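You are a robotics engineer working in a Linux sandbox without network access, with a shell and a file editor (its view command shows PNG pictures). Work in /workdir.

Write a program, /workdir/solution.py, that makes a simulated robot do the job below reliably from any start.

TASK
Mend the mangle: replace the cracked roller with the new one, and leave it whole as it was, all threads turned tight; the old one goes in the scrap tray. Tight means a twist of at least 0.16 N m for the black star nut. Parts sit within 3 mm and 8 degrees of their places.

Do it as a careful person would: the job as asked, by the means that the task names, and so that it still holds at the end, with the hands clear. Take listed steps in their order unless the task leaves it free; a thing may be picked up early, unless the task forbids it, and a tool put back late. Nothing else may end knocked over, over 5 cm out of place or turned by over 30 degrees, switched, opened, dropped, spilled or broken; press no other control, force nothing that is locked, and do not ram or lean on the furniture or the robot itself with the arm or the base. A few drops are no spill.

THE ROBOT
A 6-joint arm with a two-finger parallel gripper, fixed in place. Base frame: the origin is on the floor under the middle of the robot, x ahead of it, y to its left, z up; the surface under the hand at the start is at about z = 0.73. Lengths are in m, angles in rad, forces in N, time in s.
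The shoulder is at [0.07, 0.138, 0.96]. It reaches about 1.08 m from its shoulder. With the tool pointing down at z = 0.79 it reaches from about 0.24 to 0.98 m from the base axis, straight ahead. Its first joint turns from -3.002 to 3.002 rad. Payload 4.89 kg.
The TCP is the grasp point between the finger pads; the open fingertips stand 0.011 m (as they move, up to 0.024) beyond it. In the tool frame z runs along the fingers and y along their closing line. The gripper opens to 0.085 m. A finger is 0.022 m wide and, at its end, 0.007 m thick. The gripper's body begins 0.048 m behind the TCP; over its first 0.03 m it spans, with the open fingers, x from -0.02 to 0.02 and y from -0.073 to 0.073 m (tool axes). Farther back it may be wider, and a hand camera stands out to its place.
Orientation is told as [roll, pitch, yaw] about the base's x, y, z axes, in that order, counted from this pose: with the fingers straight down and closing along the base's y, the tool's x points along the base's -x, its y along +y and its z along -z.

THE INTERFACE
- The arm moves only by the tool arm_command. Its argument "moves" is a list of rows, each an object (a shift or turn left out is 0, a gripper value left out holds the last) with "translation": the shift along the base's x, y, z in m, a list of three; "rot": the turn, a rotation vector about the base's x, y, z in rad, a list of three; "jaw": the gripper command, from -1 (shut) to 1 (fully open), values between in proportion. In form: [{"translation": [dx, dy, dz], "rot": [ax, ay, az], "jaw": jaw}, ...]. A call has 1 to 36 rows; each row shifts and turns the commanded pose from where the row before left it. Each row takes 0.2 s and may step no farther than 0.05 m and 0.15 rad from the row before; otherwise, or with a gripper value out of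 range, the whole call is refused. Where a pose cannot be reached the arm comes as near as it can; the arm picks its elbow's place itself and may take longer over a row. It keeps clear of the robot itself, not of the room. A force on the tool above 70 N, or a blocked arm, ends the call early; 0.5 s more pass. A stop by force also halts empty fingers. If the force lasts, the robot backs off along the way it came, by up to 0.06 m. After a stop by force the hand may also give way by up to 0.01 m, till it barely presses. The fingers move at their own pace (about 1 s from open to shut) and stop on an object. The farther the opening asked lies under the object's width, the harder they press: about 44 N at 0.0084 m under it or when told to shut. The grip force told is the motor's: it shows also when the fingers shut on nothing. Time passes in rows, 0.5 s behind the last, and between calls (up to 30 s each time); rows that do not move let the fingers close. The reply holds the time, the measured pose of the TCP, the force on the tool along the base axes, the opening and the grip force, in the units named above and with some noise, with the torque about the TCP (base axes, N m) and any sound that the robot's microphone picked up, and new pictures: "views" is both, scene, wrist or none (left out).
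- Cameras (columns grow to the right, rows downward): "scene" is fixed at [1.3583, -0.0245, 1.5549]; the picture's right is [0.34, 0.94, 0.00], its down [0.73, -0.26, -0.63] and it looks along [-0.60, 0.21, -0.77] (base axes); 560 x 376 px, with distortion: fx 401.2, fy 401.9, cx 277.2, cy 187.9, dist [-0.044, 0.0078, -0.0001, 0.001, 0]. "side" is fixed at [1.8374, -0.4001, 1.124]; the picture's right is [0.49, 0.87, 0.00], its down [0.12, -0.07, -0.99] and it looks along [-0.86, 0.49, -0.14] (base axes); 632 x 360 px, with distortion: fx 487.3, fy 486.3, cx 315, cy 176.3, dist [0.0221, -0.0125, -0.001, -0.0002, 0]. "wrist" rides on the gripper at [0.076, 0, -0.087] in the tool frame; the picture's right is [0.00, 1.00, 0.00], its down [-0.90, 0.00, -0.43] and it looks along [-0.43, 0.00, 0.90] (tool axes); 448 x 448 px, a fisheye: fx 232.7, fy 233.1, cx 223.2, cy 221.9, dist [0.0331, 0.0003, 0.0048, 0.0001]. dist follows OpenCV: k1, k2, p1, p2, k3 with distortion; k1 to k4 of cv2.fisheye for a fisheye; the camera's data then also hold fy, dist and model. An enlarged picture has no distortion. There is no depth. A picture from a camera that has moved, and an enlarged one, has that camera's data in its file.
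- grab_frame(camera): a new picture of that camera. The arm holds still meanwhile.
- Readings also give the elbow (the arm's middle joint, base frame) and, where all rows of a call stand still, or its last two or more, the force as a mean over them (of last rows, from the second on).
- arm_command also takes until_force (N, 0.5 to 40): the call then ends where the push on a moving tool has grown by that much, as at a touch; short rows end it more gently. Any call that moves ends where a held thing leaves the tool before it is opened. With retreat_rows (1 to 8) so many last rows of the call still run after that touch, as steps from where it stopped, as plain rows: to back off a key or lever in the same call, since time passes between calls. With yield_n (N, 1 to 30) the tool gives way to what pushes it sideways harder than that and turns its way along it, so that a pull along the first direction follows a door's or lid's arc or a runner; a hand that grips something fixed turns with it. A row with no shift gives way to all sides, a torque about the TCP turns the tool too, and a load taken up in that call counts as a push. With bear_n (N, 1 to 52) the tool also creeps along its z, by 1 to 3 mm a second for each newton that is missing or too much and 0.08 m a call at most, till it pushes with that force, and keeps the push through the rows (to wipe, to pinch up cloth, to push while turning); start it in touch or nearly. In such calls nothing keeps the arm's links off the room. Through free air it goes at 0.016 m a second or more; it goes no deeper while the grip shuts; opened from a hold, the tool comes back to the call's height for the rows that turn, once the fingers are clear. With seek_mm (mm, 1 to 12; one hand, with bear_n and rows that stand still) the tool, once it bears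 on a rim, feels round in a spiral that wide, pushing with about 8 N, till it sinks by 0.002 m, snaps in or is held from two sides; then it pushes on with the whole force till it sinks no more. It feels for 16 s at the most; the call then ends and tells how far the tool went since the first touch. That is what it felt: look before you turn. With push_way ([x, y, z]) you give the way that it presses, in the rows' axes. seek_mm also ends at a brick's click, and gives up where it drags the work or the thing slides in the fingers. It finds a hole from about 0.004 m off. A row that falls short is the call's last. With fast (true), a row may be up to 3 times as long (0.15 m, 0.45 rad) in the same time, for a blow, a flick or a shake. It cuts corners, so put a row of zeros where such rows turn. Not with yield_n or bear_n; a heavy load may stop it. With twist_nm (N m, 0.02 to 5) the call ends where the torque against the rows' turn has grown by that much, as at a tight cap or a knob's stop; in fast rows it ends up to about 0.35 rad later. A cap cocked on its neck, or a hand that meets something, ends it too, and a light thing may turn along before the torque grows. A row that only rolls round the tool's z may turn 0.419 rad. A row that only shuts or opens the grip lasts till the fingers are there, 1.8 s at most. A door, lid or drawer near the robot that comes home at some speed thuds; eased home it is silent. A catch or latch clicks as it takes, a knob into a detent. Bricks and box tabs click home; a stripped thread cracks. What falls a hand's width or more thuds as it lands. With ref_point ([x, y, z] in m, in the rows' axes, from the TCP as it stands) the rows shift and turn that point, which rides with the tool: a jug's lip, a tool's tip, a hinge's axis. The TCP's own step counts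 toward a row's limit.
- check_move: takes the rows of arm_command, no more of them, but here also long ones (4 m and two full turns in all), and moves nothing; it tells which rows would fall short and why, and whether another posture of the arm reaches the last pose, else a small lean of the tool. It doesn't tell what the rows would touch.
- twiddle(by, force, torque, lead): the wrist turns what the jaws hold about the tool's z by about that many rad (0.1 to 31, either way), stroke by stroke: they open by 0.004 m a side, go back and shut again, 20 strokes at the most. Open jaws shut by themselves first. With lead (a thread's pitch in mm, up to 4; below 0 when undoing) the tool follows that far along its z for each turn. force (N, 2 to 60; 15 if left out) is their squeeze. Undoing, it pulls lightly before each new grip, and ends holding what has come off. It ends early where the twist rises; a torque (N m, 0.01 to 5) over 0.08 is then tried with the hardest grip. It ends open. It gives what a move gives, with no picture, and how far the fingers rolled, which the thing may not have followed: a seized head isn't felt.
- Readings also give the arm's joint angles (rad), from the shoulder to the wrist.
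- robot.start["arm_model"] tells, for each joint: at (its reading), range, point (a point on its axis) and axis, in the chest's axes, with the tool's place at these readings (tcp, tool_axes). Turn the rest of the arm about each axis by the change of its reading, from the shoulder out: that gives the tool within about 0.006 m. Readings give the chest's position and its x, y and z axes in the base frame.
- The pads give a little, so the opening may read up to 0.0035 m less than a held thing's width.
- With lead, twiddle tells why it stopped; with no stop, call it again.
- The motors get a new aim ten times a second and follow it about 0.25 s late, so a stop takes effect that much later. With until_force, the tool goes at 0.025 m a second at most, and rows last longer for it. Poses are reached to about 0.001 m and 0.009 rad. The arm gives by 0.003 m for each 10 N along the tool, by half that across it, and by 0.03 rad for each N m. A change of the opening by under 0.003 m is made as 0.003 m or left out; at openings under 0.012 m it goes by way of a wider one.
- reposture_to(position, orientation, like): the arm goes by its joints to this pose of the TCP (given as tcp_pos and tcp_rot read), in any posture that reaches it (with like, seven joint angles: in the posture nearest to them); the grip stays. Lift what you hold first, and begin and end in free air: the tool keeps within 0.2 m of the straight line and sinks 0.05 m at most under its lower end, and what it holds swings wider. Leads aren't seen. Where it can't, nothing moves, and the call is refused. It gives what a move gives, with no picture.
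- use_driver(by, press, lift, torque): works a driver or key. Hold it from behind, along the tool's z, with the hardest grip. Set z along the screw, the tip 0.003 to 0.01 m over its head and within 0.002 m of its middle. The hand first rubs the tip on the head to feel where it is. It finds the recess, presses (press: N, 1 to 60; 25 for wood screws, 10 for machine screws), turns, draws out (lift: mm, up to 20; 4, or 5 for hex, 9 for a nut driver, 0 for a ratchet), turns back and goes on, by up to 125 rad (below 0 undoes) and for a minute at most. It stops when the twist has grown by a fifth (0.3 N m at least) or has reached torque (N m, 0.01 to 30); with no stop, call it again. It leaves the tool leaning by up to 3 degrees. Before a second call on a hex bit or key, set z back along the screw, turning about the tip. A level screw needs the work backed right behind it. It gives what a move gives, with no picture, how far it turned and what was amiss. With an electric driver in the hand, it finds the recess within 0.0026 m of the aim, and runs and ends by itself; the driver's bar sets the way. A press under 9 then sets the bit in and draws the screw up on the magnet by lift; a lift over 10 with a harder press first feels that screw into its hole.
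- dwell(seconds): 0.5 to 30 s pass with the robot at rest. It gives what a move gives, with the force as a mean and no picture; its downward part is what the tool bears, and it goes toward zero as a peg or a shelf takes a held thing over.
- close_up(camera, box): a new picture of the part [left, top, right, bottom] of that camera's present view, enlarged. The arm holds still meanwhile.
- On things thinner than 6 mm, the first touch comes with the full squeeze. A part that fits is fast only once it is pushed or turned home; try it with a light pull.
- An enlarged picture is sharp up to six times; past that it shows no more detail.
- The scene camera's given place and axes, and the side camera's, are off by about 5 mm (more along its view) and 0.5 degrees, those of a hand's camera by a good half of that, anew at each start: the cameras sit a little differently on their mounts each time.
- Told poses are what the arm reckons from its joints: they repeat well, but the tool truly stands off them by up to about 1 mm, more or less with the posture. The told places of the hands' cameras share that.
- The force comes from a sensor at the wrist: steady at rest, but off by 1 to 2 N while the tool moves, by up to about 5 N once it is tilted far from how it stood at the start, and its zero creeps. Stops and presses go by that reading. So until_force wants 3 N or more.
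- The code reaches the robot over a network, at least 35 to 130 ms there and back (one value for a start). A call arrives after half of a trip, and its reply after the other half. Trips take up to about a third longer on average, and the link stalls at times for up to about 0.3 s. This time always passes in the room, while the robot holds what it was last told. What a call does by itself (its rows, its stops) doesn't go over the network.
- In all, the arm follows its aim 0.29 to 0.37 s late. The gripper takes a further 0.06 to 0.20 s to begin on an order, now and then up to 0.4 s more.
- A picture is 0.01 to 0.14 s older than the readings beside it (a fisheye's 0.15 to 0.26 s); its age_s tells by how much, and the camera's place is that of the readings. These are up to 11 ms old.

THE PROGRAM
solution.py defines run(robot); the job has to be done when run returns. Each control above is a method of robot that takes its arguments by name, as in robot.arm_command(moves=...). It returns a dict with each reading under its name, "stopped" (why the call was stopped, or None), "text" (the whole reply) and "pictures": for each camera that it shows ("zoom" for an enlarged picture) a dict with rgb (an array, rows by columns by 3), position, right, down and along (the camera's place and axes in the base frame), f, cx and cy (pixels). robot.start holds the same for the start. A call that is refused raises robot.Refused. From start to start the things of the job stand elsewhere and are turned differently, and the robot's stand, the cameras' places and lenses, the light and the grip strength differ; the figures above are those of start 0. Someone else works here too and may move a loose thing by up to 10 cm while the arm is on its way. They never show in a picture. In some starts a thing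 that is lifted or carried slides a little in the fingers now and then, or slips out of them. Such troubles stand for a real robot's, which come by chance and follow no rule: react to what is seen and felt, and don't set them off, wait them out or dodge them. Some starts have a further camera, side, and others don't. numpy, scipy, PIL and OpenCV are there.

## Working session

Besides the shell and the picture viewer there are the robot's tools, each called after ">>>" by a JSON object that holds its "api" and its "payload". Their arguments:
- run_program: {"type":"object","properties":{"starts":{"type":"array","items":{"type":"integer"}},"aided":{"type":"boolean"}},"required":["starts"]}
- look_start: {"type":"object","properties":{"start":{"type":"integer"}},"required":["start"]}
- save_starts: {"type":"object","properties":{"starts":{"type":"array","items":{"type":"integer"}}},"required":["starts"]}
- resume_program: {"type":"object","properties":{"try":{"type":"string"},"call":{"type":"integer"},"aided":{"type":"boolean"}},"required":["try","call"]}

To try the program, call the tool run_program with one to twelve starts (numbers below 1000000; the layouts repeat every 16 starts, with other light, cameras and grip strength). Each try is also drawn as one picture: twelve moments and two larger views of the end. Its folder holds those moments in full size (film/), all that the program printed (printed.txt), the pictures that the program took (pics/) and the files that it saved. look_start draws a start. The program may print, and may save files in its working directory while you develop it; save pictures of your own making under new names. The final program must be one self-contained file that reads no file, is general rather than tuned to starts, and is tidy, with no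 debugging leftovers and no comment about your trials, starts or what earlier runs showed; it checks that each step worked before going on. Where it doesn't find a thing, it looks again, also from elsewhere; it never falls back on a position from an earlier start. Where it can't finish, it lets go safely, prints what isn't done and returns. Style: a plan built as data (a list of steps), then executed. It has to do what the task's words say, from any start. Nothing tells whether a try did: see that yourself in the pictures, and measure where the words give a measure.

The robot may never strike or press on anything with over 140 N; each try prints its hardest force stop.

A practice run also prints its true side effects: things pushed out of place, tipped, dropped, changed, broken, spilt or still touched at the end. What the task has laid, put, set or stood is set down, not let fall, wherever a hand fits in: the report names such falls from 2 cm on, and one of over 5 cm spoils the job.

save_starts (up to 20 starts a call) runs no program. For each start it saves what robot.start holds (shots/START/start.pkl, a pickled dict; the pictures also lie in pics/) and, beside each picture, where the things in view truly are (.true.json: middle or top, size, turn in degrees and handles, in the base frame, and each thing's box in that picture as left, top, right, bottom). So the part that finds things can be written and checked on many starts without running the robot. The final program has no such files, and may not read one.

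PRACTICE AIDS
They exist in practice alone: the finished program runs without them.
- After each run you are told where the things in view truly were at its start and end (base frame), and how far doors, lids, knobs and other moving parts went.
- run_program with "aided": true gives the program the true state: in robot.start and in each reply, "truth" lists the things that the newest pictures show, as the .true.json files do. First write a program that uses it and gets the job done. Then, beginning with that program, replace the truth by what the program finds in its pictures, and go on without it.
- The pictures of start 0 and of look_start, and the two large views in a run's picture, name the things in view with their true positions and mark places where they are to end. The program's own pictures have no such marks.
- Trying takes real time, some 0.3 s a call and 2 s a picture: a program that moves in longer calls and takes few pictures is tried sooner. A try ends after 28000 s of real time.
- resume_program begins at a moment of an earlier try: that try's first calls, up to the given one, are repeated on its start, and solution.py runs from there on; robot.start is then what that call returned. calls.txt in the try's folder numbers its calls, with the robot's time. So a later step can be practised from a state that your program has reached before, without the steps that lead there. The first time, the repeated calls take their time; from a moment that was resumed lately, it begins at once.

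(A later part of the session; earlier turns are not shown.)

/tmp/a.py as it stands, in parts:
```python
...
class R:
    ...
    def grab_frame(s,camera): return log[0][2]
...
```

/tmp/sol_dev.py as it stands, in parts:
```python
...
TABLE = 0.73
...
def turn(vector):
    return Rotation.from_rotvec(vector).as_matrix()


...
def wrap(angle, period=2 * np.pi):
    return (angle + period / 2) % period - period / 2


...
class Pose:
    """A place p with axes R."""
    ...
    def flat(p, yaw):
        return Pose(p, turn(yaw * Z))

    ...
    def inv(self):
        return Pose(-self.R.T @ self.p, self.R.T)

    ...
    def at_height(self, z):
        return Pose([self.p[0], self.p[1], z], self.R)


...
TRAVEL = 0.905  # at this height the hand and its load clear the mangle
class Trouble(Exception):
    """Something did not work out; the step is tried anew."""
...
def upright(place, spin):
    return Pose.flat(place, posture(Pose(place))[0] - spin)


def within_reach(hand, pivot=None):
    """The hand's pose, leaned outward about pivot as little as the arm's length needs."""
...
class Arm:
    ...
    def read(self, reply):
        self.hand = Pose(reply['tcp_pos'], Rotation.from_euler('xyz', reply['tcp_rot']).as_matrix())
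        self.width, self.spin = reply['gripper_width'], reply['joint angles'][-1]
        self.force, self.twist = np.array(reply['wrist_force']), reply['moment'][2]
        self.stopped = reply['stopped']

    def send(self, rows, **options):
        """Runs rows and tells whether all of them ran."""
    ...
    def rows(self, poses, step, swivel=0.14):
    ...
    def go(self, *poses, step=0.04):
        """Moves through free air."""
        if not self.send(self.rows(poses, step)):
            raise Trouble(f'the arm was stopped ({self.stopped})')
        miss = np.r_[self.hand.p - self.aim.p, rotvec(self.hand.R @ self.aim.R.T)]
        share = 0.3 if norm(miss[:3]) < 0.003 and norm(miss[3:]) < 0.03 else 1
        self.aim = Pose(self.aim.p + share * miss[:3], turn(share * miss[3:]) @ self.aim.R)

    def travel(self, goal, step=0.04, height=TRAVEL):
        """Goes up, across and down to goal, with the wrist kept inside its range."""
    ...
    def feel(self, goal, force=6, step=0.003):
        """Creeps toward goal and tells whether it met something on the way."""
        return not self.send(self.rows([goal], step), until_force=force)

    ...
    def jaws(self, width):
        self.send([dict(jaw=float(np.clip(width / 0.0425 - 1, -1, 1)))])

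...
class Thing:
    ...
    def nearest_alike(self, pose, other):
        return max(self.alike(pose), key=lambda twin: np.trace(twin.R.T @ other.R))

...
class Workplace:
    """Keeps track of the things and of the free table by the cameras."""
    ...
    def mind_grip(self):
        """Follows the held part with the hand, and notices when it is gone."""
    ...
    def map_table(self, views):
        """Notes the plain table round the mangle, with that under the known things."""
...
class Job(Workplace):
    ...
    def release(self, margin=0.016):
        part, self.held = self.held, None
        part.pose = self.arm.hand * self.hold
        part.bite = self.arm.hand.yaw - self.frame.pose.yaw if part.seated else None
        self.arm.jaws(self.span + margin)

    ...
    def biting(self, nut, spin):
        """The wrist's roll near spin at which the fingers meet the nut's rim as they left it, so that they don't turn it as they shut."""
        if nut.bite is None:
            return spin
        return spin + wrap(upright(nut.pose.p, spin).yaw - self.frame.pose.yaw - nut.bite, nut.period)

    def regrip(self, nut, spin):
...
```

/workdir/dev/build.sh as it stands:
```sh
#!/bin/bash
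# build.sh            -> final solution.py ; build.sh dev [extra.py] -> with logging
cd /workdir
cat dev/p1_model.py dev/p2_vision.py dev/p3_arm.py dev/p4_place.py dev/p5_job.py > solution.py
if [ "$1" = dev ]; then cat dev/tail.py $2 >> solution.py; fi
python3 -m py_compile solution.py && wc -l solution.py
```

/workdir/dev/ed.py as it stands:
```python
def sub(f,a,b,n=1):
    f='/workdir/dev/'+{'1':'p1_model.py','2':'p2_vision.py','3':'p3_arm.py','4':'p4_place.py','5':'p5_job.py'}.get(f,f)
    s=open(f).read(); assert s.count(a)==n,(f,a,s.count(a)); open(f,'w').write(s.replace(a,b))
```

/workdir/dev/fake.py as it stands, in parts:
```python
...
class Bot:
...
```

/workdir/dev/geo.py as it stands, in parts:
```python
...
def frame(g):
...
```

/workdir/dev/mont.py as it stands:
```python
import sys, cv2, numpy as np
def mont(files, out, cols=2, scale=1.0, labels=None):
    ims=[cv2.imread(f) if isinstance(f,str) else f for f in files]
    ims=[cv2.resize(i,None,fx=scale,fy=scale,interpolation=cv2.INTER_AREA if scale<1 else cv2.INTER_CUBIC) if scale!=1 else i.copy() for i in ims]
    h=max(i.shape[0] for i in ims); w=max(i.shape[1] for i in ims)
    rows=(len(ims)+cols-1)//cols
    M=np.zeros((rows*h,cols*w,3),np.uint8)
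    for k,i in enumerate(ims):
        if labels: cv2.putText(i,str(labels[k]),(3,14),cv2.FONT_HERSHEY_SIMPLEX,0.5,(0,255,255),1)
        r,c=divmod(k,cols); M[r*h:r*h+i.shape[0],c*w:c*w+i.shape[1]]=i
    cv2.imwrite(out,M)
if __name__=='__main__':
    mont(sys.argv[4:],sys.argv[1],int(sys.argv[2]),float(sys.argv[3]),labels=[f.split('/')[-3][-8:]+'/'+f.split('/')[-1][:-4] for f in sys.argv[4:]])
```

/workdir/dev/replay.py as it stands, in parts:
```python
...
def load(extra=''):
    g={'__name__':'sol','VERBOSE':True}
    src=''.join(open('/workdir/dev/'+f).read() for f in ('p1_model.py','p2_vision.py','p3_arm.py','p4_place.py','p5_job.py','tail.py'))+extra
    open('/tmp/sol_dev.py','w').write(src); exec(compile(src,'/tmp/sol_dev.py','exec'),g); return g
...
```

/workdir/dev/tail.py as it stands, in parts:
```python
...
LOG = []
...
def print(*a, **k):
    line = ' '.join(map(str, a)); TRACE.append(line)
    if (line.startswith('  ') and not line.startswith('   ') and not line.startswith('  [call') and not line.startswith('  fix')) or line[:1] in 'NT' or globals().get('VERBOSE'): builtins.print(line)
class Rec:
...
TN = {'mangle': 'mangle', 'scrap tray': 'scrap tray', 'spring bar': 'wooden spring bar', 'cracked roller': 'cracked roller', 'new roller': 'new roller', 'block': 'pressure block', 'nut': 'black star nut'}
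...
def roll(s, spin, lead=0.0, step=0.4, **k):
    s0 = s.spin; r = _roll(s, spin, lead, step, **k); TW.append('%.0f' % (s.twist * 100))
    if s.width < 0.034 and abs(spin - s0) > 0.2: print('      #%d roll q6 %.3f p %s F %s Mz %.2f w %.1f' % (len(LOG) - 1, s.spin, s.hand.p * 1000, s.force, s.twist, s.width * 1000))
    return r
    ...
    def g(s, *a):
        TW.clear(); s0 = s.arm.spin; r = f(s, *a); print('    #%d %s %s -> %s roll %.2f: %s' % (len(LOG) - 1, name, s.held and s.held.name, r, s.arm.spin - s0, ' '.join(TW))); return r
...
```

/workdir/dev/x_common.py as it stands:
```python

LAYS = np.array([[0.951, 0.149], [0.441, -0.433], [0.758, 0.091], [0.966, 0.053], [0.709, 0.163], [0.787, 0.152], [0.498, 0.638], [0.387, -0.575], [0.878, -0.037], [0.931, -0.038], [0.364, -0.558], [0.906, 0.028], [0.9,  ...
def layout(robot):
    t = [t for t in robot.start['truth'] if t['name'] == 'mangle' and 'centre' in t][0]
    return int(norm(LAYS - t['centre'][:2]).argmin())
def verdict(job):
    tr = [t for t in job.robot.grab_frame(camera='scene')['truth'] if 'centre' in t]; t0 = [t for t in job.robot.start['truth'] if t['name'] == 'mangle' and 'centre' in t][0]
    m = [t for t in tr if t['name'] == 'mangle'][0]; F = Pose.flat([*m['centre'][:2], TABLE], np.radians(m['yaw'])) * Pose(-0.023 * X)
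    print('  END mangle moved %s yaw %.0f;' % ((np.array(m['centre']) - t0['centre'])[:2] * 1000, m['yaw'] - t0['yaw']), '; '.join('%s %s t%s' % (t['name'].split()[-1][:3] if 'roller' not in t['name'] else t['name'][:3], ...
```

```bash
cd /workdir && cat dev/dbg.py | head -40; python3 - <<'E'
import pickle, numpy as np
np.set_printoptions(precision=1, suppress=True, linewidth=170)
L=pickle.load(open('runs/019_start35/log.pkl','rb'))
for i in range(121,166):
    n,k,r=L[i]
    mv=k.get('moves',[])
    tr=np.sum([m.get('translation',[0,0,0]) for m in mv],0)*1000; ro=np.sum([m.get('rot',[0,0,0]) for m in mv],0)
    print(i,len(mv),tr,'rz%.2f'%ro[2],'jaw' if 'jaw' in mv[0] else '   ',np.array(r['tcp_pos'])*1000,'q%.2f'%r['joint angles'][-1],r['wrist_force'],r['moment'],'w%.1f'%(r['gripper_width']*1000),(r['stopped'] or '')[:20], r.get('heard') or '')
E
ls runs/019_start35 runs/019_start35/film
```

```text
import sys; sys.path.insert(0,'/workdir/dev')
from replay import *
from mont import mont
g=load(); globals().update({k:v for k,v in g.items() if k not in('run','__name__')})
def views_of(log,fix=np.zeros(6),lo=1,hi=10**9):
    out=[]
    for i,(n,k,r) in enumerate(log):
        if lo<=i<=hi and r.get('pictures',{}).get('wrist') is not None and 'tcp_pos' in r:
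            H=Pose(r['tcp_pos'],Rotation.from_euler('xyz',r['tcp_rot']).as_matrix())
            v=View(r['pictures']['wrist'],fix,[(hand_shape(r['gripper_width']),H)]); v.H=H; v.i=i; v.raw=r['pictures']['wrist']['rgb']; v.truth=r.get('truth'); v.r=r; out.append(v)
    return out
def draw(v,items,sc=2,crop=None):
    im=cv2.resize(np.ascontiguousarray(v.raw[:,:,::-1]),None,fx=sc,fy=sc,interpolation=cv2.INTER_CUBIC); U=[]
    for sh,p in items:
        pts,_=sh.edges(p.inv()(v.camera.p)); w=p(pts); k=v.sees(w,items)
        for u in v.project(w[k]): U.append(u); cv2.circle(im,tuple(np.round((u+0.5)*sc-0.5).astype(int)),1 if sc>1.5 else 0,(0,0,255),-1)
    if crop:
        c=np.clip((v.project(items[0][1].p)*sc).astype(int),crop//2,448*sc-crop//2).astype(int); im=im[c[1]-crop//2:c[1]+crop//2,c[0]-crop//2:c[0]+crop//2]
    return im
RID=[(BAR,Pose([0,0,.102])),(OLD_ROLLER,Pose([0,0,.06]))]+[(NUT,Pose([e*.12,0,.116])) for e in (-1,1)]+[(BLOCK,Pose([e*.095,0,.0826])) for e in (-1,1)]
def truth(v,name): return [t for t in (v.truth or []) if t['name']==name and 'centre' in t]
def true_frame(v):
    t=truth(v,'mangle')[0]; y=np.radians(t['yaw']); return Pose.flat([t['centre'][0]-0.023*np.cos(y),t['centre'][1]-0.023*np.sin(y),TABLE],y)
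import json
def pic_views(run,fix=np.zeros(6),w=0.085):
    out=[]; fs=sorted(glob.glob(f'/workdir/runs/{run}/pics/*_wrist.json'))
    for f in fs:
        p=json.load(open(f)); p['rgb']=cv2.imread(f[:-4]+'png')[:,:,::-1]; v=View(p,fix)
        if not out: st=pickle.load(open('/workdir/shots/%d/start.pkl'%(int(run.split('start')[1])%16),'rb')); M=v.told.inv()*Pose(st['tcp_pos'],Rotation.from_euler('xyz',st['tcp_rot']).as_matrix())
        v.H=v.told*M; v.blockers=[(hand_shape(w),v.H)]; v.raw=p['rgb']; v.i=int(os.path.basename(f)[:3])-1; out.append(v)
    return out
121 14 [0. 0. 1.] rz5.23     [912.2  28.  873.7] q-2.80 [-0.3, 3.4, -0.3] [-0.05, -0.04, -0.02] w29.2  
122 7 [ 0.  0. 27.] rz0.00     [912.3  28.  873.7] q-2.80 [0.6, 0.8, -0.1] [-0.04, 0.08, 0.05] w29.2 stopped in row 3: th 
123 1 [ 0.2 -0.9 -0.4] rz-0.01     [912.2  28.  873.7] q-2.79 [-2.6, 4.6, 0.4] [0.1, 0.16, 0.05] w29.2  
124 1 [0 0 0] rz0.00 jaw [912.2  28.  873.7] q-2.79 [0.2, 0.7, 0.0] [-0.08, 0.02, 0.01] w40.0  
125 14 [0. 0. 0.] rz-5.24     [913.   26.1 873.7] q2.45 [0.1, 0.5, 0.4] [-0.06, 0.04, 0.01] w40.0  
126 1 [ 0.2 -0.4  0. ] rz-0.00     [913.   26.1 873.7] q2.44 [0.3, 0.3, 0.3] [-0.03, 0.08, 0.0] w40.0  
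127 1 [0 0 0] rz0.00 jaw [911.8  27.5 873.9] q2.44 [-2.4, 2.9, 0.9] [0.03, 0.09, 0.01] w29.2  
128 14 [0. 0. 0.] rz5.24     [911.9  28.  874.2] q-2.80 [-3.3, 4.4, 0.2] [0.03, 0.11, 0.03] w29.2  
129 7 [ 0.  0. 27.] rz0.00     [912.1  27.4 881.5] q-2.80 [-0.8, 3.7, 0.9] [0.03, 0.06, 0.02] w29.2 stopped in row 4: th 
130 1 [ 0.6 -0.6 -8. ] rz0.00     [912.4  27.9 874. ] q-2.81 [-6.3, 6.3, 3.5] [0.13, 0.13, -0.01] w29.2  
131 1 [0 0 0] rz0.00 jaw [912.3  28.  874. ] q-2.81 [0.6, 0.5, 0.6] [-0.05, 0.1, 0.02] w40.0  
132 14 [0. 0. 0.] rz-5.24     [913.2  24.9 872.6] q2.44 [-0.1, 0.8, 0.2] [-0.09, 0.0, 0.01] w40.0  
133 1 [-0.  -0.1  0. ] rz0.00     [913.3  24.8 872.8] q2.44 [0.0, 0.3, 0.2] [-0.02, 0.03, 0.01] w40.0  
134 1 [0 0 0] rz0.00 jaw [912.2  27.1 873. ] q2.44 [-3.7, 4.5, 2.8] [0.06, 0.18, 0.0] w28.8  
135 14 [0. 0. 0.] rz5.24     [914.3  26.8 872.7] q-2.79 [3.4, 3.3, 0.1] [0.09, 0.01, -0.29] w29.2  
136 7 [ 0.  0. 27.] rz0.00     [914.3  26.6 872.8] q-2.80 [3.6, 1.8, -0.1] [0.03, 0.07, 0.01] w29.2 stopped in row 3: th 
137 1 [-1.5 -0.2  0.6] rz0.00     [914.3  26.6 872.8] q-2.81 [9.2, 4.2, -2.2] [0.12, -0.23, -0.1] w29.2  
138 1 [0 0 0] rz0.00 jaw [914.4  26.7 872.7] q-2.81 [0.3, 0.2, 0.1] [0.0, 0.07, 0.02] w40.0  
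139 14 [0. 0. 0.] rz-5.24     [911.9  25.  873.3] q2.44 [0.8, 0.2, -0.4] [-0.01, 0.14, 0.0] w40.0  
140 1 [-0.7  0.6  0. ] rz0.00     [911.   25.4 873.5] q2.44 [0.7, 0.1, -0.4] [0.01, 0.13, 0.0] w40.0  
141 1 [0 0 0] rz0.00 jaw [910.6  26.2 873.9] q2.44 [-2.4, 1.7, 0.3] [0.05, 0.11, 0.01] w29.2  
142 14 [0. 0. 0.] rz5.23     [912.8  27.5 874.1] q-2.80 [6.8, 5.5, -0.3] [0.12, -0.07, -0.26] w29.2  
143 7 [ 0.  0. 27.] rz0.00     [912.8  27.1 874.2] q-2.81 [2.9, 2.7, 0.3] [0.02, 0.04, 0.01] w29.2 stopped in row 3: th 
144 1 [-0.7 -0.6 -0.9] rz-0.00     [912.8  27.1 874.2] q-2.81 [7.5, 6.5, 0.2] [-0.05, 0.09, -0.02] w29.2  
145 1 [0 0 0] rz0.00 jaw [912.8  27.2 874.2] q-2.81 [0.2, 0.5, 0.4] [-0.04, 0.06, 0.0] w40.0  
146 14 [0. 0. 0.] rz-5.23     [911.   24.9 873.6] q2.44 [0.0, 0.0, 0.2] [0.01, 0.01, 0.04] w40.0  
147 1 [0.3 0.3 0. ] rz0.00     [910.9  24.8 873.6] q2.44 [0.0, 0.3, -0.2] [-0.02, 0.03, 0.03] w40.0  
148 1 [0 0 0] rz0.00 jaw [910.7  25.4 873.7] q2.44 [-1.2, 2.2, 0.2] [0.07, 0.08, 0.03] w29.2  
149 14 [0. 0. 0.] rz5.23     [912.8  27.1 874.2] q-2.80 [7.5, 4.9, 0.1] [0.09, -0.03, -0.26] w29.2  
150 7 [ 0.  0. 27.] rz0.00     [912.8  26.9 874.2] q-2.81 [2.4, 2.8, 1.4] [0.01, 0.0, 0.02] w29.2 stopped in row 3: th 
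151 1 [-0.7 -0.5 -0.6] rz-0.00     [912.8  26.9 874.2] q-2.81 [9.7, 4.5, 0.0] [0.13, -0.03, 0.03] w29.2  
152 1 [0 0 0] rz0.00 jaw [912.8  27.  874.2] q-2.81 [0.2, 0.3, 0.1] [-0.02, 0.04, 0.03] w40.0  
153 14 [0. 0. 0.] rz-5.23     [910.3  24.7 873.6] q2.44 [-0.2, 0.3, -0.1] [-0.04, -0.01, 0.01] w40.0  
154 1 [0.3 0.5 0. ] rz0.00     [910.3  24.6 873.9] q2.43 [-0.2, 0.4, 0.2] [-0.06, -0.01, 0.01] w40.0  
155 1 [0 0 0] rz0.00 jaw [910.7  25.6 874.2] q2.43 [0.3, 1.5, 0.3] [-0.01, -0.01, 0.03] w29.2  
156 14 [0. 0. 0.] rz5.23     [912.5  27.5 874.6] q-2.80 [5.5, 6.1, 1.3] [0.12, -0.02, -0.22] w29.2  
157 7 [ 0.  0. 27.] rz0.00     [911.8  27.2 875.2] q-2.81 [3.3, 3.3, 0.1] [0.04, -0.02, 0.02] w29.2 stopped in row 3: th 
158 1 [-1.5 -2.6 -1.3] rz-0.01     [911.8  27.1 875.1] q-2.80 [11.3, 10.8, 1.5] [0.21, -0.24, 0.01] w29.2  
159 1 [0 0 0] rz0.00 jaw [911.9  27.  875.2] q-2.80 [0.1, 0.6, 0.0] [-0.07, 0.03, 0.02] w40.0  
160 14 [0. 0. 0.] rz-5.24     [908.7  22.9 873.2] q2.45 [0.6, 0.1, 0.5] [0.01, 0.09, 0.02] w40.0  
161 1 [ 0.8 -0.1  0. ] rz0.00     [909.9  22.2 873.5] q2.44 [0.2, 0.0, -0.3] [0.01, 0.04, 0.02] w40.0  
162 1 [0 0 0] rz0.00 jaw [908.3  25.  873.8] q2.44 [-5.4, 6.5, 1.2] [0.11, 0.13, 0.02] w29.9  
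163 14 [0. 0. 0.] rz5.24     [912.2  19.5 874. ] q0.18 [0.7, -0.2, -0.2] [-0.04, 0.0, 0.01] w0.0 stopped in row 7: th 
164 1 [0 0 0] rz0.00 jaw [912.8  18.4 874. ] q0.18 [2.8, -3.7, -1.3] [-0.07, -0.01, -0.04] w45.5  
165 1 [0 0 0] rz0.00 jaw [913.2  17.3 873.8] q0.18 [1.3, -0.7, -0.7] [0.02, 0.1, -0.01] w49.7  
runs/019_start35:
calls.txt
film
film.png
log.pkl
pics
printed.txt
solution.py
trace.txt

runs/019_start35/film:
00_0s.png
01_34s.png
02_88s.png
03_130s.png
04_190s.png
05_269s.png
06_373s.png
07_512s.png
08_703s.png
09_823s.png
10_967s.png
11_1067s.png
```

```bash
cd /workdir && cat dev/ed.py && python3 - <<'E'
import json,glob
for s in range(16):
    T={}
    for f in glob.glob(f'shots/{s}/pics/*.true.json'):
        d=json.load(open(f)); 
        d=d if isinstance(d,list) else d.get('things',d)
        for t in d:
            if 'centre' in t or 'middle' in t: T[t['name']]=t
    print(s,{k:(T[k].get('yaw') ) for k in ('mangle','new roller','cracked roller','scrap tray') if k in T})
E
```

```text
def sub(f,a,b,n=1):
    f='/workdir/dev/'+{'1':'p1_model.py','2':'p2_vision.py','3':'p3_arm.py','4':'p4_place.py','5':'p5_job.py'}.get(f,f)
    s=open(f).read(); assert s.count(a)==n,(f,a,s.count(a)); open(f,'w').write(s.replace(a,b))
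0 {'mangle': 20.0, 'new roller': 6.0, 'cracked roller': 20.0, 'scrap tray': 3.0}
1 {'mangle': -173.0, 'new roller': -136.0, 'cracked roller': -173.0}
2 {'mangle': -54.0, 'new roller': -65.0, 'cracked roller': -54.0}
3 {'mangle': 10.0, 'new roller': -10.0, 'cracked roller': 10.0}
4 {'mangle': -64.0, 'new roller': -38.0, 'cracked roller': -64.0}
5 {'mangle': 0.0, 'new roller': -31.0, 'cracked roller': 0.0}
6 {'mangle': 32.0, 'new roller': 3.0, 'cracked roller': 32.0}
7 {'mangle': -141.0, 'new roller': -138.0, 'cracked roller': -141.0}
8 {'mangle': -29.0, 'new roller': -8.0, 'cracked roller': -29.0}
9 {'mangle': 15.0, 'new roller': 24.0, 'cracked roller': 15.0}
10 {'mangle': -156.0, 'new roller': -155.0, 'cracked roller': -156.0}
11 {'mangle': -17.0, 'new roller': 3.0, 'cracked roller': -17.0, 'scrap tray': -7.0}
12 {'mangle': -13.0, 'new roller': 9.0, 'cracked roller': -13.0, 'scrap tray': -20.0}
13 {'mangle': 1.0, 'new roller': 10.0, 'cracked roller': 1.0, 'scrap tray': -21.0}
14 {'mangle': -74.0, 'new roller': -82.0, 'cracked roller': -74.0, 'scrap tray': -105.0}
15 {'mangle': -86.0, 'new roller': -98.0, 'cracked roller': -86.0}
```

```bash
cd /workdir && cat dev/fake.py | head -120; cat dev/replay.py
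```

```text
"""kinematic stand-in with oracle vision: exercises the job's logic only"""
from dbg import *
class Bot:
    class Refused(Exception): pass
    def __init__(s,F,tumble=None):
        s.start=pickle.load(open('/workdir/shots/5/start.pkl','rb')); s.H=Pose(s.start['tcp_pos']); s.w=.085; s.F=F; s.T={}; s.held=None; s.ang={}; s.n=0; s.tw=0; s.tumble=tumble or {}; s.low=9
    def arm_command(s,moves,**k):
        stop=None; s.n+=1; j=g['JOB']
        for m in moves:
            t=np.array(m.get('translation',[0,0,0.])); r=np.array(m.get('rot',[0,0,0.]))
            assert norm(t)<=.05 and (norm(r)<=.15 or norm(r)<.419 and norm(np.cross(r,s.H.R[:,2]))<.01),m
            s.H=Pose(s.H.p+t,turn(r)@s.H.R)
            if 'jaw' in m:
                s.w=(m['jaw']+1)*.0425; 
                if s.w>0 and s.held:
                    p=s.T[s.held]; P=j.things[s.held]
                    if p.p[2]<.755 and not 'roller' in s.held: print('   put',s.held,ps(p))
                    s.held=None
                if s.w==0:
                    n=min([p.name for p in j.parts],key=lambda n:norm(s.T[n].p-s.H(-.02*Z))); s.held=n; s.hold=s.H.inv()*s.T[n]; s.w=j.things[n].width(s.H); s.tw=0; s.F0=s.H.inv()*s.T['mangle'] if n=='spring bar' and j.nuts[0].seated else None; s.all={k:s.H.inv()*v for k,v in s.T.items()}
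            if s.held:
                P=j.things[s.held]; s.T[s.held]=s.H*s.hold
                if s.F0:
                    for q in j.mangle(): s.T[q.name]=s.H*s.all[q.name]
                z=s.T[s.held](P.shape.corners)[:,2].min(); seat=s.T['mangle']*P.seat
                if 'nut' in s.held and P.seated:
                    a=s.ang[s.held]=s.ang.get(s.held,0)-r[2]; s.tw=float(np.clip(s.tw-r[2]*8,-.3,max(.03,a*.5))) if a>0 else .03
                    if s.tw>k.get('twist_nm',9): stop='twist'
                elif k.get('until_force') and t[2]<0:
                    floor=seat.p[2]+FREE_RUN*('nut' in s.held) if norm((s.T[s.held].p-seat.p)[:2])<.01 else s.T[s.held].p[2]-z+TABLE+.004*(s.held=='cracked roller')
                    d=floor-s.T[s.held].p[2]
                    if d>0: s.H=s.H+d*Z; s.T[s.held]=s.H*s.hold; stop='touch'
                if s.held in s.tumble and not P.seated and s.H.p[2]>.9 and norm(t[:2])>.01:
                    s.T[s.held]=Pose.flat([*(s.T['mangle']([0,.12,0])[:2]),TABLE],2.)*P.lies[s.tumble.pop(s.held)]; s.held=None; s.w=0; stop='left'
            s.low=min(s.low,s.H(hand_shape(s.w,True).corners)[:,2].min()); assert abs(spin_of(s.H))<2.97,spin_of(s.H)
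            if stop: break
        return dict(tcp_pos=s.H.p,tcp_rot=Rotation.from_matrix(s.H.R).as_euler('xyz'),gripper_width=s.w,wrist_force=[0,0,0],moment=[0,0,s.tw],stopped=stop,pictures=s.start['pictures'],t=s.n,**{'joint angles':[spin_of(s.H)]})
def go(F,tumble=None):
    b=Bot(F,tumble)
    def survey(j):
        j.put(j.frame,F); j.put(j.new,Pose.flat([.75,.42,.757],0.3)); j.tray.pose=Pose.flat([.45,.36,TABLE],.3); j.grid=level_grid(F.p,.7,CELL); j.table=(abs(j.grid[...,0]-.75)<.4)&(abs(j.grid[...,1]-.1)<.42); j.back=(np.array([.6,.39]),np.array([-.2,.98])); b.T={n:t.pose for n,t in j.things.items()}
        b.H=j.arm.aim=j.arm.hand; j.arm.spin=spin_of(b.H)
    def spot(j,v,t,r=0):
        if t.seated: j.put(j.frame,b.T['mangle'])
        j.put(t,t.nearest_alike(b.T[t.name],t.pose)); return True
    Workplace.spot=spot; Workplace.see_held=lambda j,v,l:None; Workplace.balance=lambda j,v:None
    P=g['PLAN']; P[0]=P[1]=('x',lambda j:None); P[2]=('s',survey)
    g['run'](b); print('lowest hand point',b.low)
    for p in g['JOB'].parts: print(p.name,ps(b.T['mangle'].inv()*b.T[p.name]))
if __name__=='__main__':
    go(Pose.flat([.9,.14,TABLE],.3),{'first nut':1,'second nut':2,'first block':1,'second block':4})
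"""replay.py RUN : runs the present dev build on the recorded replies (pictures come in recorded order)"""
import sys,pickle,glob,os
def load(extra=''):
    g={'__name__':'sol','VERBOSE':True}
    src=''.join(open('/workdir/dev/'+f).read() for f in ('p1_model.py','p2_vision.py','p3_arm.py','p4_place.py','p5_job.py','tail.py'))+extra
    open('/tmp/sol_dev.py','w').write(src); exec(compile(src,'/tmp/sol_dev.py','exec'),g); return g
class End(BaseException): pass
class Fake:
    offline=True
    class Refused(Exception): pass
    def __init__(s,log,stop=None): s.log=log; s.start=log[0][2]; s.i=0; s.stop=stop or len(log)-1
    def __getattr__(s,name):
        def call(**k):
            s.i+=1
            if s.i>s.stop: raise End()
            n,kk,r=s.log[s.i]
            if n!=name or set(k)!=set(kk): print('DIVERGED at',s.i,name,list(k),n,list(kk)); raise End()
            return r
        return call
def logof(run):
    import cv2
    d='/workdir/runs/'+run; log=pickle.load(open(d+'/log.pkl','rb')); files=sorted(glob.glob(d+'/pics/*.png'),key=lambda f:int(os.path.basename(f).split('_')[0]))
    by={}
    for f in files: by.setdefault(os.path.basename(f)[:-4].split('_')[1],[]).append(f)
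    for n,k,r in log:
        for c,p in r.get('pictures',{}).items(): p['rgb']=cv2.imread(by[c].pop(0))[:,:,::-1]
    return log
def replay(run,stop=None,extra='',g=None):
    g=g or load(extra)
    try: g['run'](Fake(logof(run),stop))
    except End: pass
    return g
if __name__=='__main__': replay(sys.argv[1],int(sys.argv[2]) if len(sys.argv)>2 else None)
```

```bash
cd /workdir && mkdir -p dev/v19 && cp dev/p*.py dev/v19/ && cd dev && python3 - <<'E'
from ed import sub
sub('5','''    def regrip(self, nut, spin):
        arm = self.arm
        self.release(0.011)
        spin = self.biting(nut, spin)
        arm.roll(spin)
        arm.go(upright((self.frame.pose * nut.seat).at_height(arm.aim.p[2]).p, spin))
''','''    def regrip(self, nut, spin):
        """Takes the nut anew at another roll of the wrist, nearer to the stud's axis by the side load that it last felt."""
        arm, load = self.arm, self.arm.force
        self.release(0.011)
        shift = GIVE * (load - arm.force) * [1, 1, 0]
        spin = self.biting(nut, spin)
        arm.roll(spin)
        arm.go(upright(arm.aim.p + shift, spin))
''')
sub('3','''TRAVEL = 0.905  # at this height the hand and its load clear the mangle
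''','''TRAVEL = 0.905  # at this height the hand and its load clear the mangle
GIVE = 0.00015  # m that the arm yields to each newton across the hand
''')
sub('5','''        """Lifts the held part off its seat, unless it sticks."""
        start = self.arm.aim
        if self.arm.feel(start + part.depth * Z, force, 0.004):
            self.mind_grip()
            self.arm.go(start)
            return False
        part.seated = False
        return True
''','''        """Lifts the held part off its seat, unless it sticks. A stop eases the side load, so it goes on while it gains."""
        arm = self.arm
        low = reached = arm.aim.p[2]
        while arm.feel(arm.aim.at_height(low + part.depth), force, 0.004):
            self.mind_grip()
            if arm.aim.p[2] < reached + 0.003:
                arm.send(arm.rows([arm.aim.at_height(low)], 0.004))
                return False
            reached = arm.aim.p[2]
        part.seated = False
        return True
''')
sub('5','''        self.map_table(self.far_views + views)
        point, way =''','''        self.new.pose = self.new.nearest_alike(self.new.pose, pose)
        self.map_table(self.far_views + views)
        point, way =''')
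E
cd /workdir
python3 - <<'E'
import pickle, numpy as np, glob
np.set_printoptions(precision=1, suppress=True, linewidth=170)
# side loads at end of long rolls in run 019
for d in sorted(glob.glob('/workdir/runs/019_*')):
    L=pickle.load(open(d+'/log.pkl','rb')); out=[]
    for i,(n,k,r) in enumerate(L):
        mv=k.get('moves',[])
        if len(mv)>8 and r.get('gripper_width',1)<.032 and abs(np.sum([m.get('rot',[0,0,0]) for m in mv],0)[2])>3 and r['tcp_pos'][2]<.88: out.append(np.hypot(*r['wrist_force'][:2]))
    print(d[-7:],np.round(out).astype(int))
E
```

```text
start34 [5 7 6 4 4 5 4 7 0 0 0 0 0 0 0 0 1 1 1 1 1 1 1 4 3 1 4 3 3 4 4 4 0 2]
start35 [4 5 6 4 5 3 4 3 3 3 4 3 4 4 3 6 5 9 9 8 1 0 4 3 3 2 3 4 3 3 6 5 5 2 2 3 2 2 0]
start36 [4 3 3 3 3 3 2 4 1 1 1 3 0 3 4 3 2 3 2 2 1 2 0 0 0 3 6 6 3 5 3 3 5 1]
start37 [6 6 7 6 6 6 3 6 4 5 3 2 4 5 0 3 4 1 4 2 1 1 0 1 1 4 1 4 3 1 1 1]
start38 [3 4 4 4 3 3 3 3 1 1 1 1 1 1 1 1 0 3 3 3 1 0 0 1 1 4 4 4 0 5 0 0 0 1]
start41 [4 0 0 0 0 0 3 4 4 4 3 4 5 4 3 6 2 0 3 3 3 3 3 3 1 0 1 0 0 1 0 1 1 0]
start42 [3 5 4 4 3 3 3 6 3 3 3 2 2 2 3 6 6 5 5 4 5 4 5 4 3 4 2 3 1 4 3 0 0 4 3 1]
start43 [0 4 2 1 1 1 2 1 0 4 1 1 1 4 4 1 3 4 1 1 3 4 5 0 2 3 2 3 3 3 4 3 3 2]
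start46 [4 4 3 4 3 4 3 6 3 4 0 3 4 2 3 4 6 4 1 5 1 1 5 3 1 4 0 0 0 0 0 3 3 2]
start48 [4 0 3 0 3 3 4 4 0 1 0 0 0 0 3 0 1 2 1 1 1 1 1 1 1 0 1 1 1 1 2 2 2 2]
```

```bash
cd /workdir && cat > dev/x_b.py <<'E'
DROPS = {2: [('first nut', 0, .3, 0), ('second block', 1, .7, 0)], 4: [('first block', 0, .15, 0), ('spring bar', 1, .5, 0)],
         5: [('spring bar', 0, .1, 0), ('second nut', 1, .8, 0)], 6: [('cracked roller', 0, .15, 0), ('new roller', 1, .5, 0)],
         7: [('second nut', 0, .6, .5), ('first block', 1, .3, 0)], 10: [('second block', 0, .5, .4), ('new roller', 1, .05, 0)],
         13: [('cracked roller', 0, .6, 0), ('first nut', 1, .5, 0)], 14: [('second nut', 0, .1, 0), ('spring bar', 0, .6, 0)],
         1: [('first block', 0, .6, 0), ('new roller', 1, .85, 0)], 15: [('first nut', 0, .0, 0), ('second block', 0, .0, 0), ('cracked roller', 0, .0, 0)],
         0: [('second block', 0, .9, .5), ('first nut', 1, .1, .5)], 9: [('first nut', 0, .9, .5), ('spring bar', 1, .85, 0)]}
_move = Workplace.move
def move(s, goal):
    if s.held:
        todo = DROPS.get(layout(s.robot), []); phase = int(s.held is s.new or s.new.seated)
        for d in todo:
            if d[:2] == (s.held.name, phase):
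                todo.remove(d); a = s.arm.aim; f = d[2]
                p = Pose((a.p + f * (goal.p - a.p)), turn(f * wrap(goal.yaw - a.yaw) * Z * s.held.long) @ a.R).at_height(TRAVEL)
                s.arm.travel(within_reach(p), 0.025)
                if d[3]: s.arm.go(s.arm.aim * Pose(R=turn(d[3] * Y)))
                s.arm.jaws(0.05); s.arm.send([dict(translation=[0, 0, 0])] * 3); s.arm.jaws(0)
                tr = [t for t in s.robot.grab_frame(camera='scene')['truth'] if t['name'] == [v for k, v in TN.items() if d[0].endswith(k)][0] and 'centre' in t]
                print('  forced drop #%d' % len(LOG), d, [((s.frame.pose.inv()(t['centre']) * 1000).round().tolist(), t.get('tilt')) for t in tr])
                raise Trouble('the arm was stopped (forced)')
    _move(s, goal)
Workplace.move = move
def extra(job):
    verdict(job)
E
dev/build.sh dev "dev/x_common.py dev/x_b.py" && python3 dev/replay.py 017_start30 4 | tail -3 | cut -c1-150; python3 dev/replay.py 019_start42 90 | tail -4 | cut -c1-150; python3 dev/fake.py | tail -9 | cut -c1-150
python3 - <<'E'
import sys; sys.path.insert(0,'/workdir/dev')
import fake
from fake import *
exec(open('/workdir/dev/x_common.py').read()+open('/workdir/dev/x_b.py').read(),g)
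g['layout']=lambda r:0
Bot.grab_frame=lambda s,camera:{'truth':[]}
g.pop('extra')
import io,contextlib
f=io.StringIO()
with contextlib.redirect_stdout(f): go(Pose.flat([.8,.14,TABLE],.3))
print([l for l in f.getvalue().split('\n') if 'forced' in l or 'Error' in l or 'slipped' in l or 'mended' in l])
E
```

```text
1664 solution.py
survey the table
  [call 3, t 6, real 3]
  [end call 4, t 10, real 3]
      #79 roll q6 -2.801 p [ 494.9 -501.9  865.6] F [-2.7 -0.9  0.3] Mz -0.03 w 29.3
      #84 roll q6 -2.801 p [ 495.  -501.8  867.2] F [-0.7 -2.7  0.2] Mz -0.03 w 29.3
      #89 roll q6 -2.805 p [ 495.1 -501.5  868.5] F [-1.1 -2.6  0.1] Mz -0.03 w 29.3
  [end call 90, t 200, real 19]
  [end call 802, t 802, real 25]
lowest hand point 0.7251581146341498
spring bar [  0.   0. 102.] y-0.0 l[-0. -0.]
cracked roller [-364.9  343.2   20.8] y-0.0 l[-0. -0.]
new roller [-0.  0. 60.] y-0.0 l[-0. -0.]
first block [-95.    0.   82.6] y-0.0 l[-0.  0.]
second block [95.  -0.  82.6] y-0.0 l[ 0. -0.]
first nut [-120.     0.   116.5] y57.0 l[-0. -0.]
second nut [120.   -0.  116.5] y-57.2 l[ 0. -0.]
["  forced drop #157 ('second block', 0, 0.9, 0.5) []", '  the arm was stopped (forced)', "  forced drop #283 ('first nut', 1, 0.1, 0.5) []", '  the arm was stopped (forced)', 'The mangle is mended.']
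```

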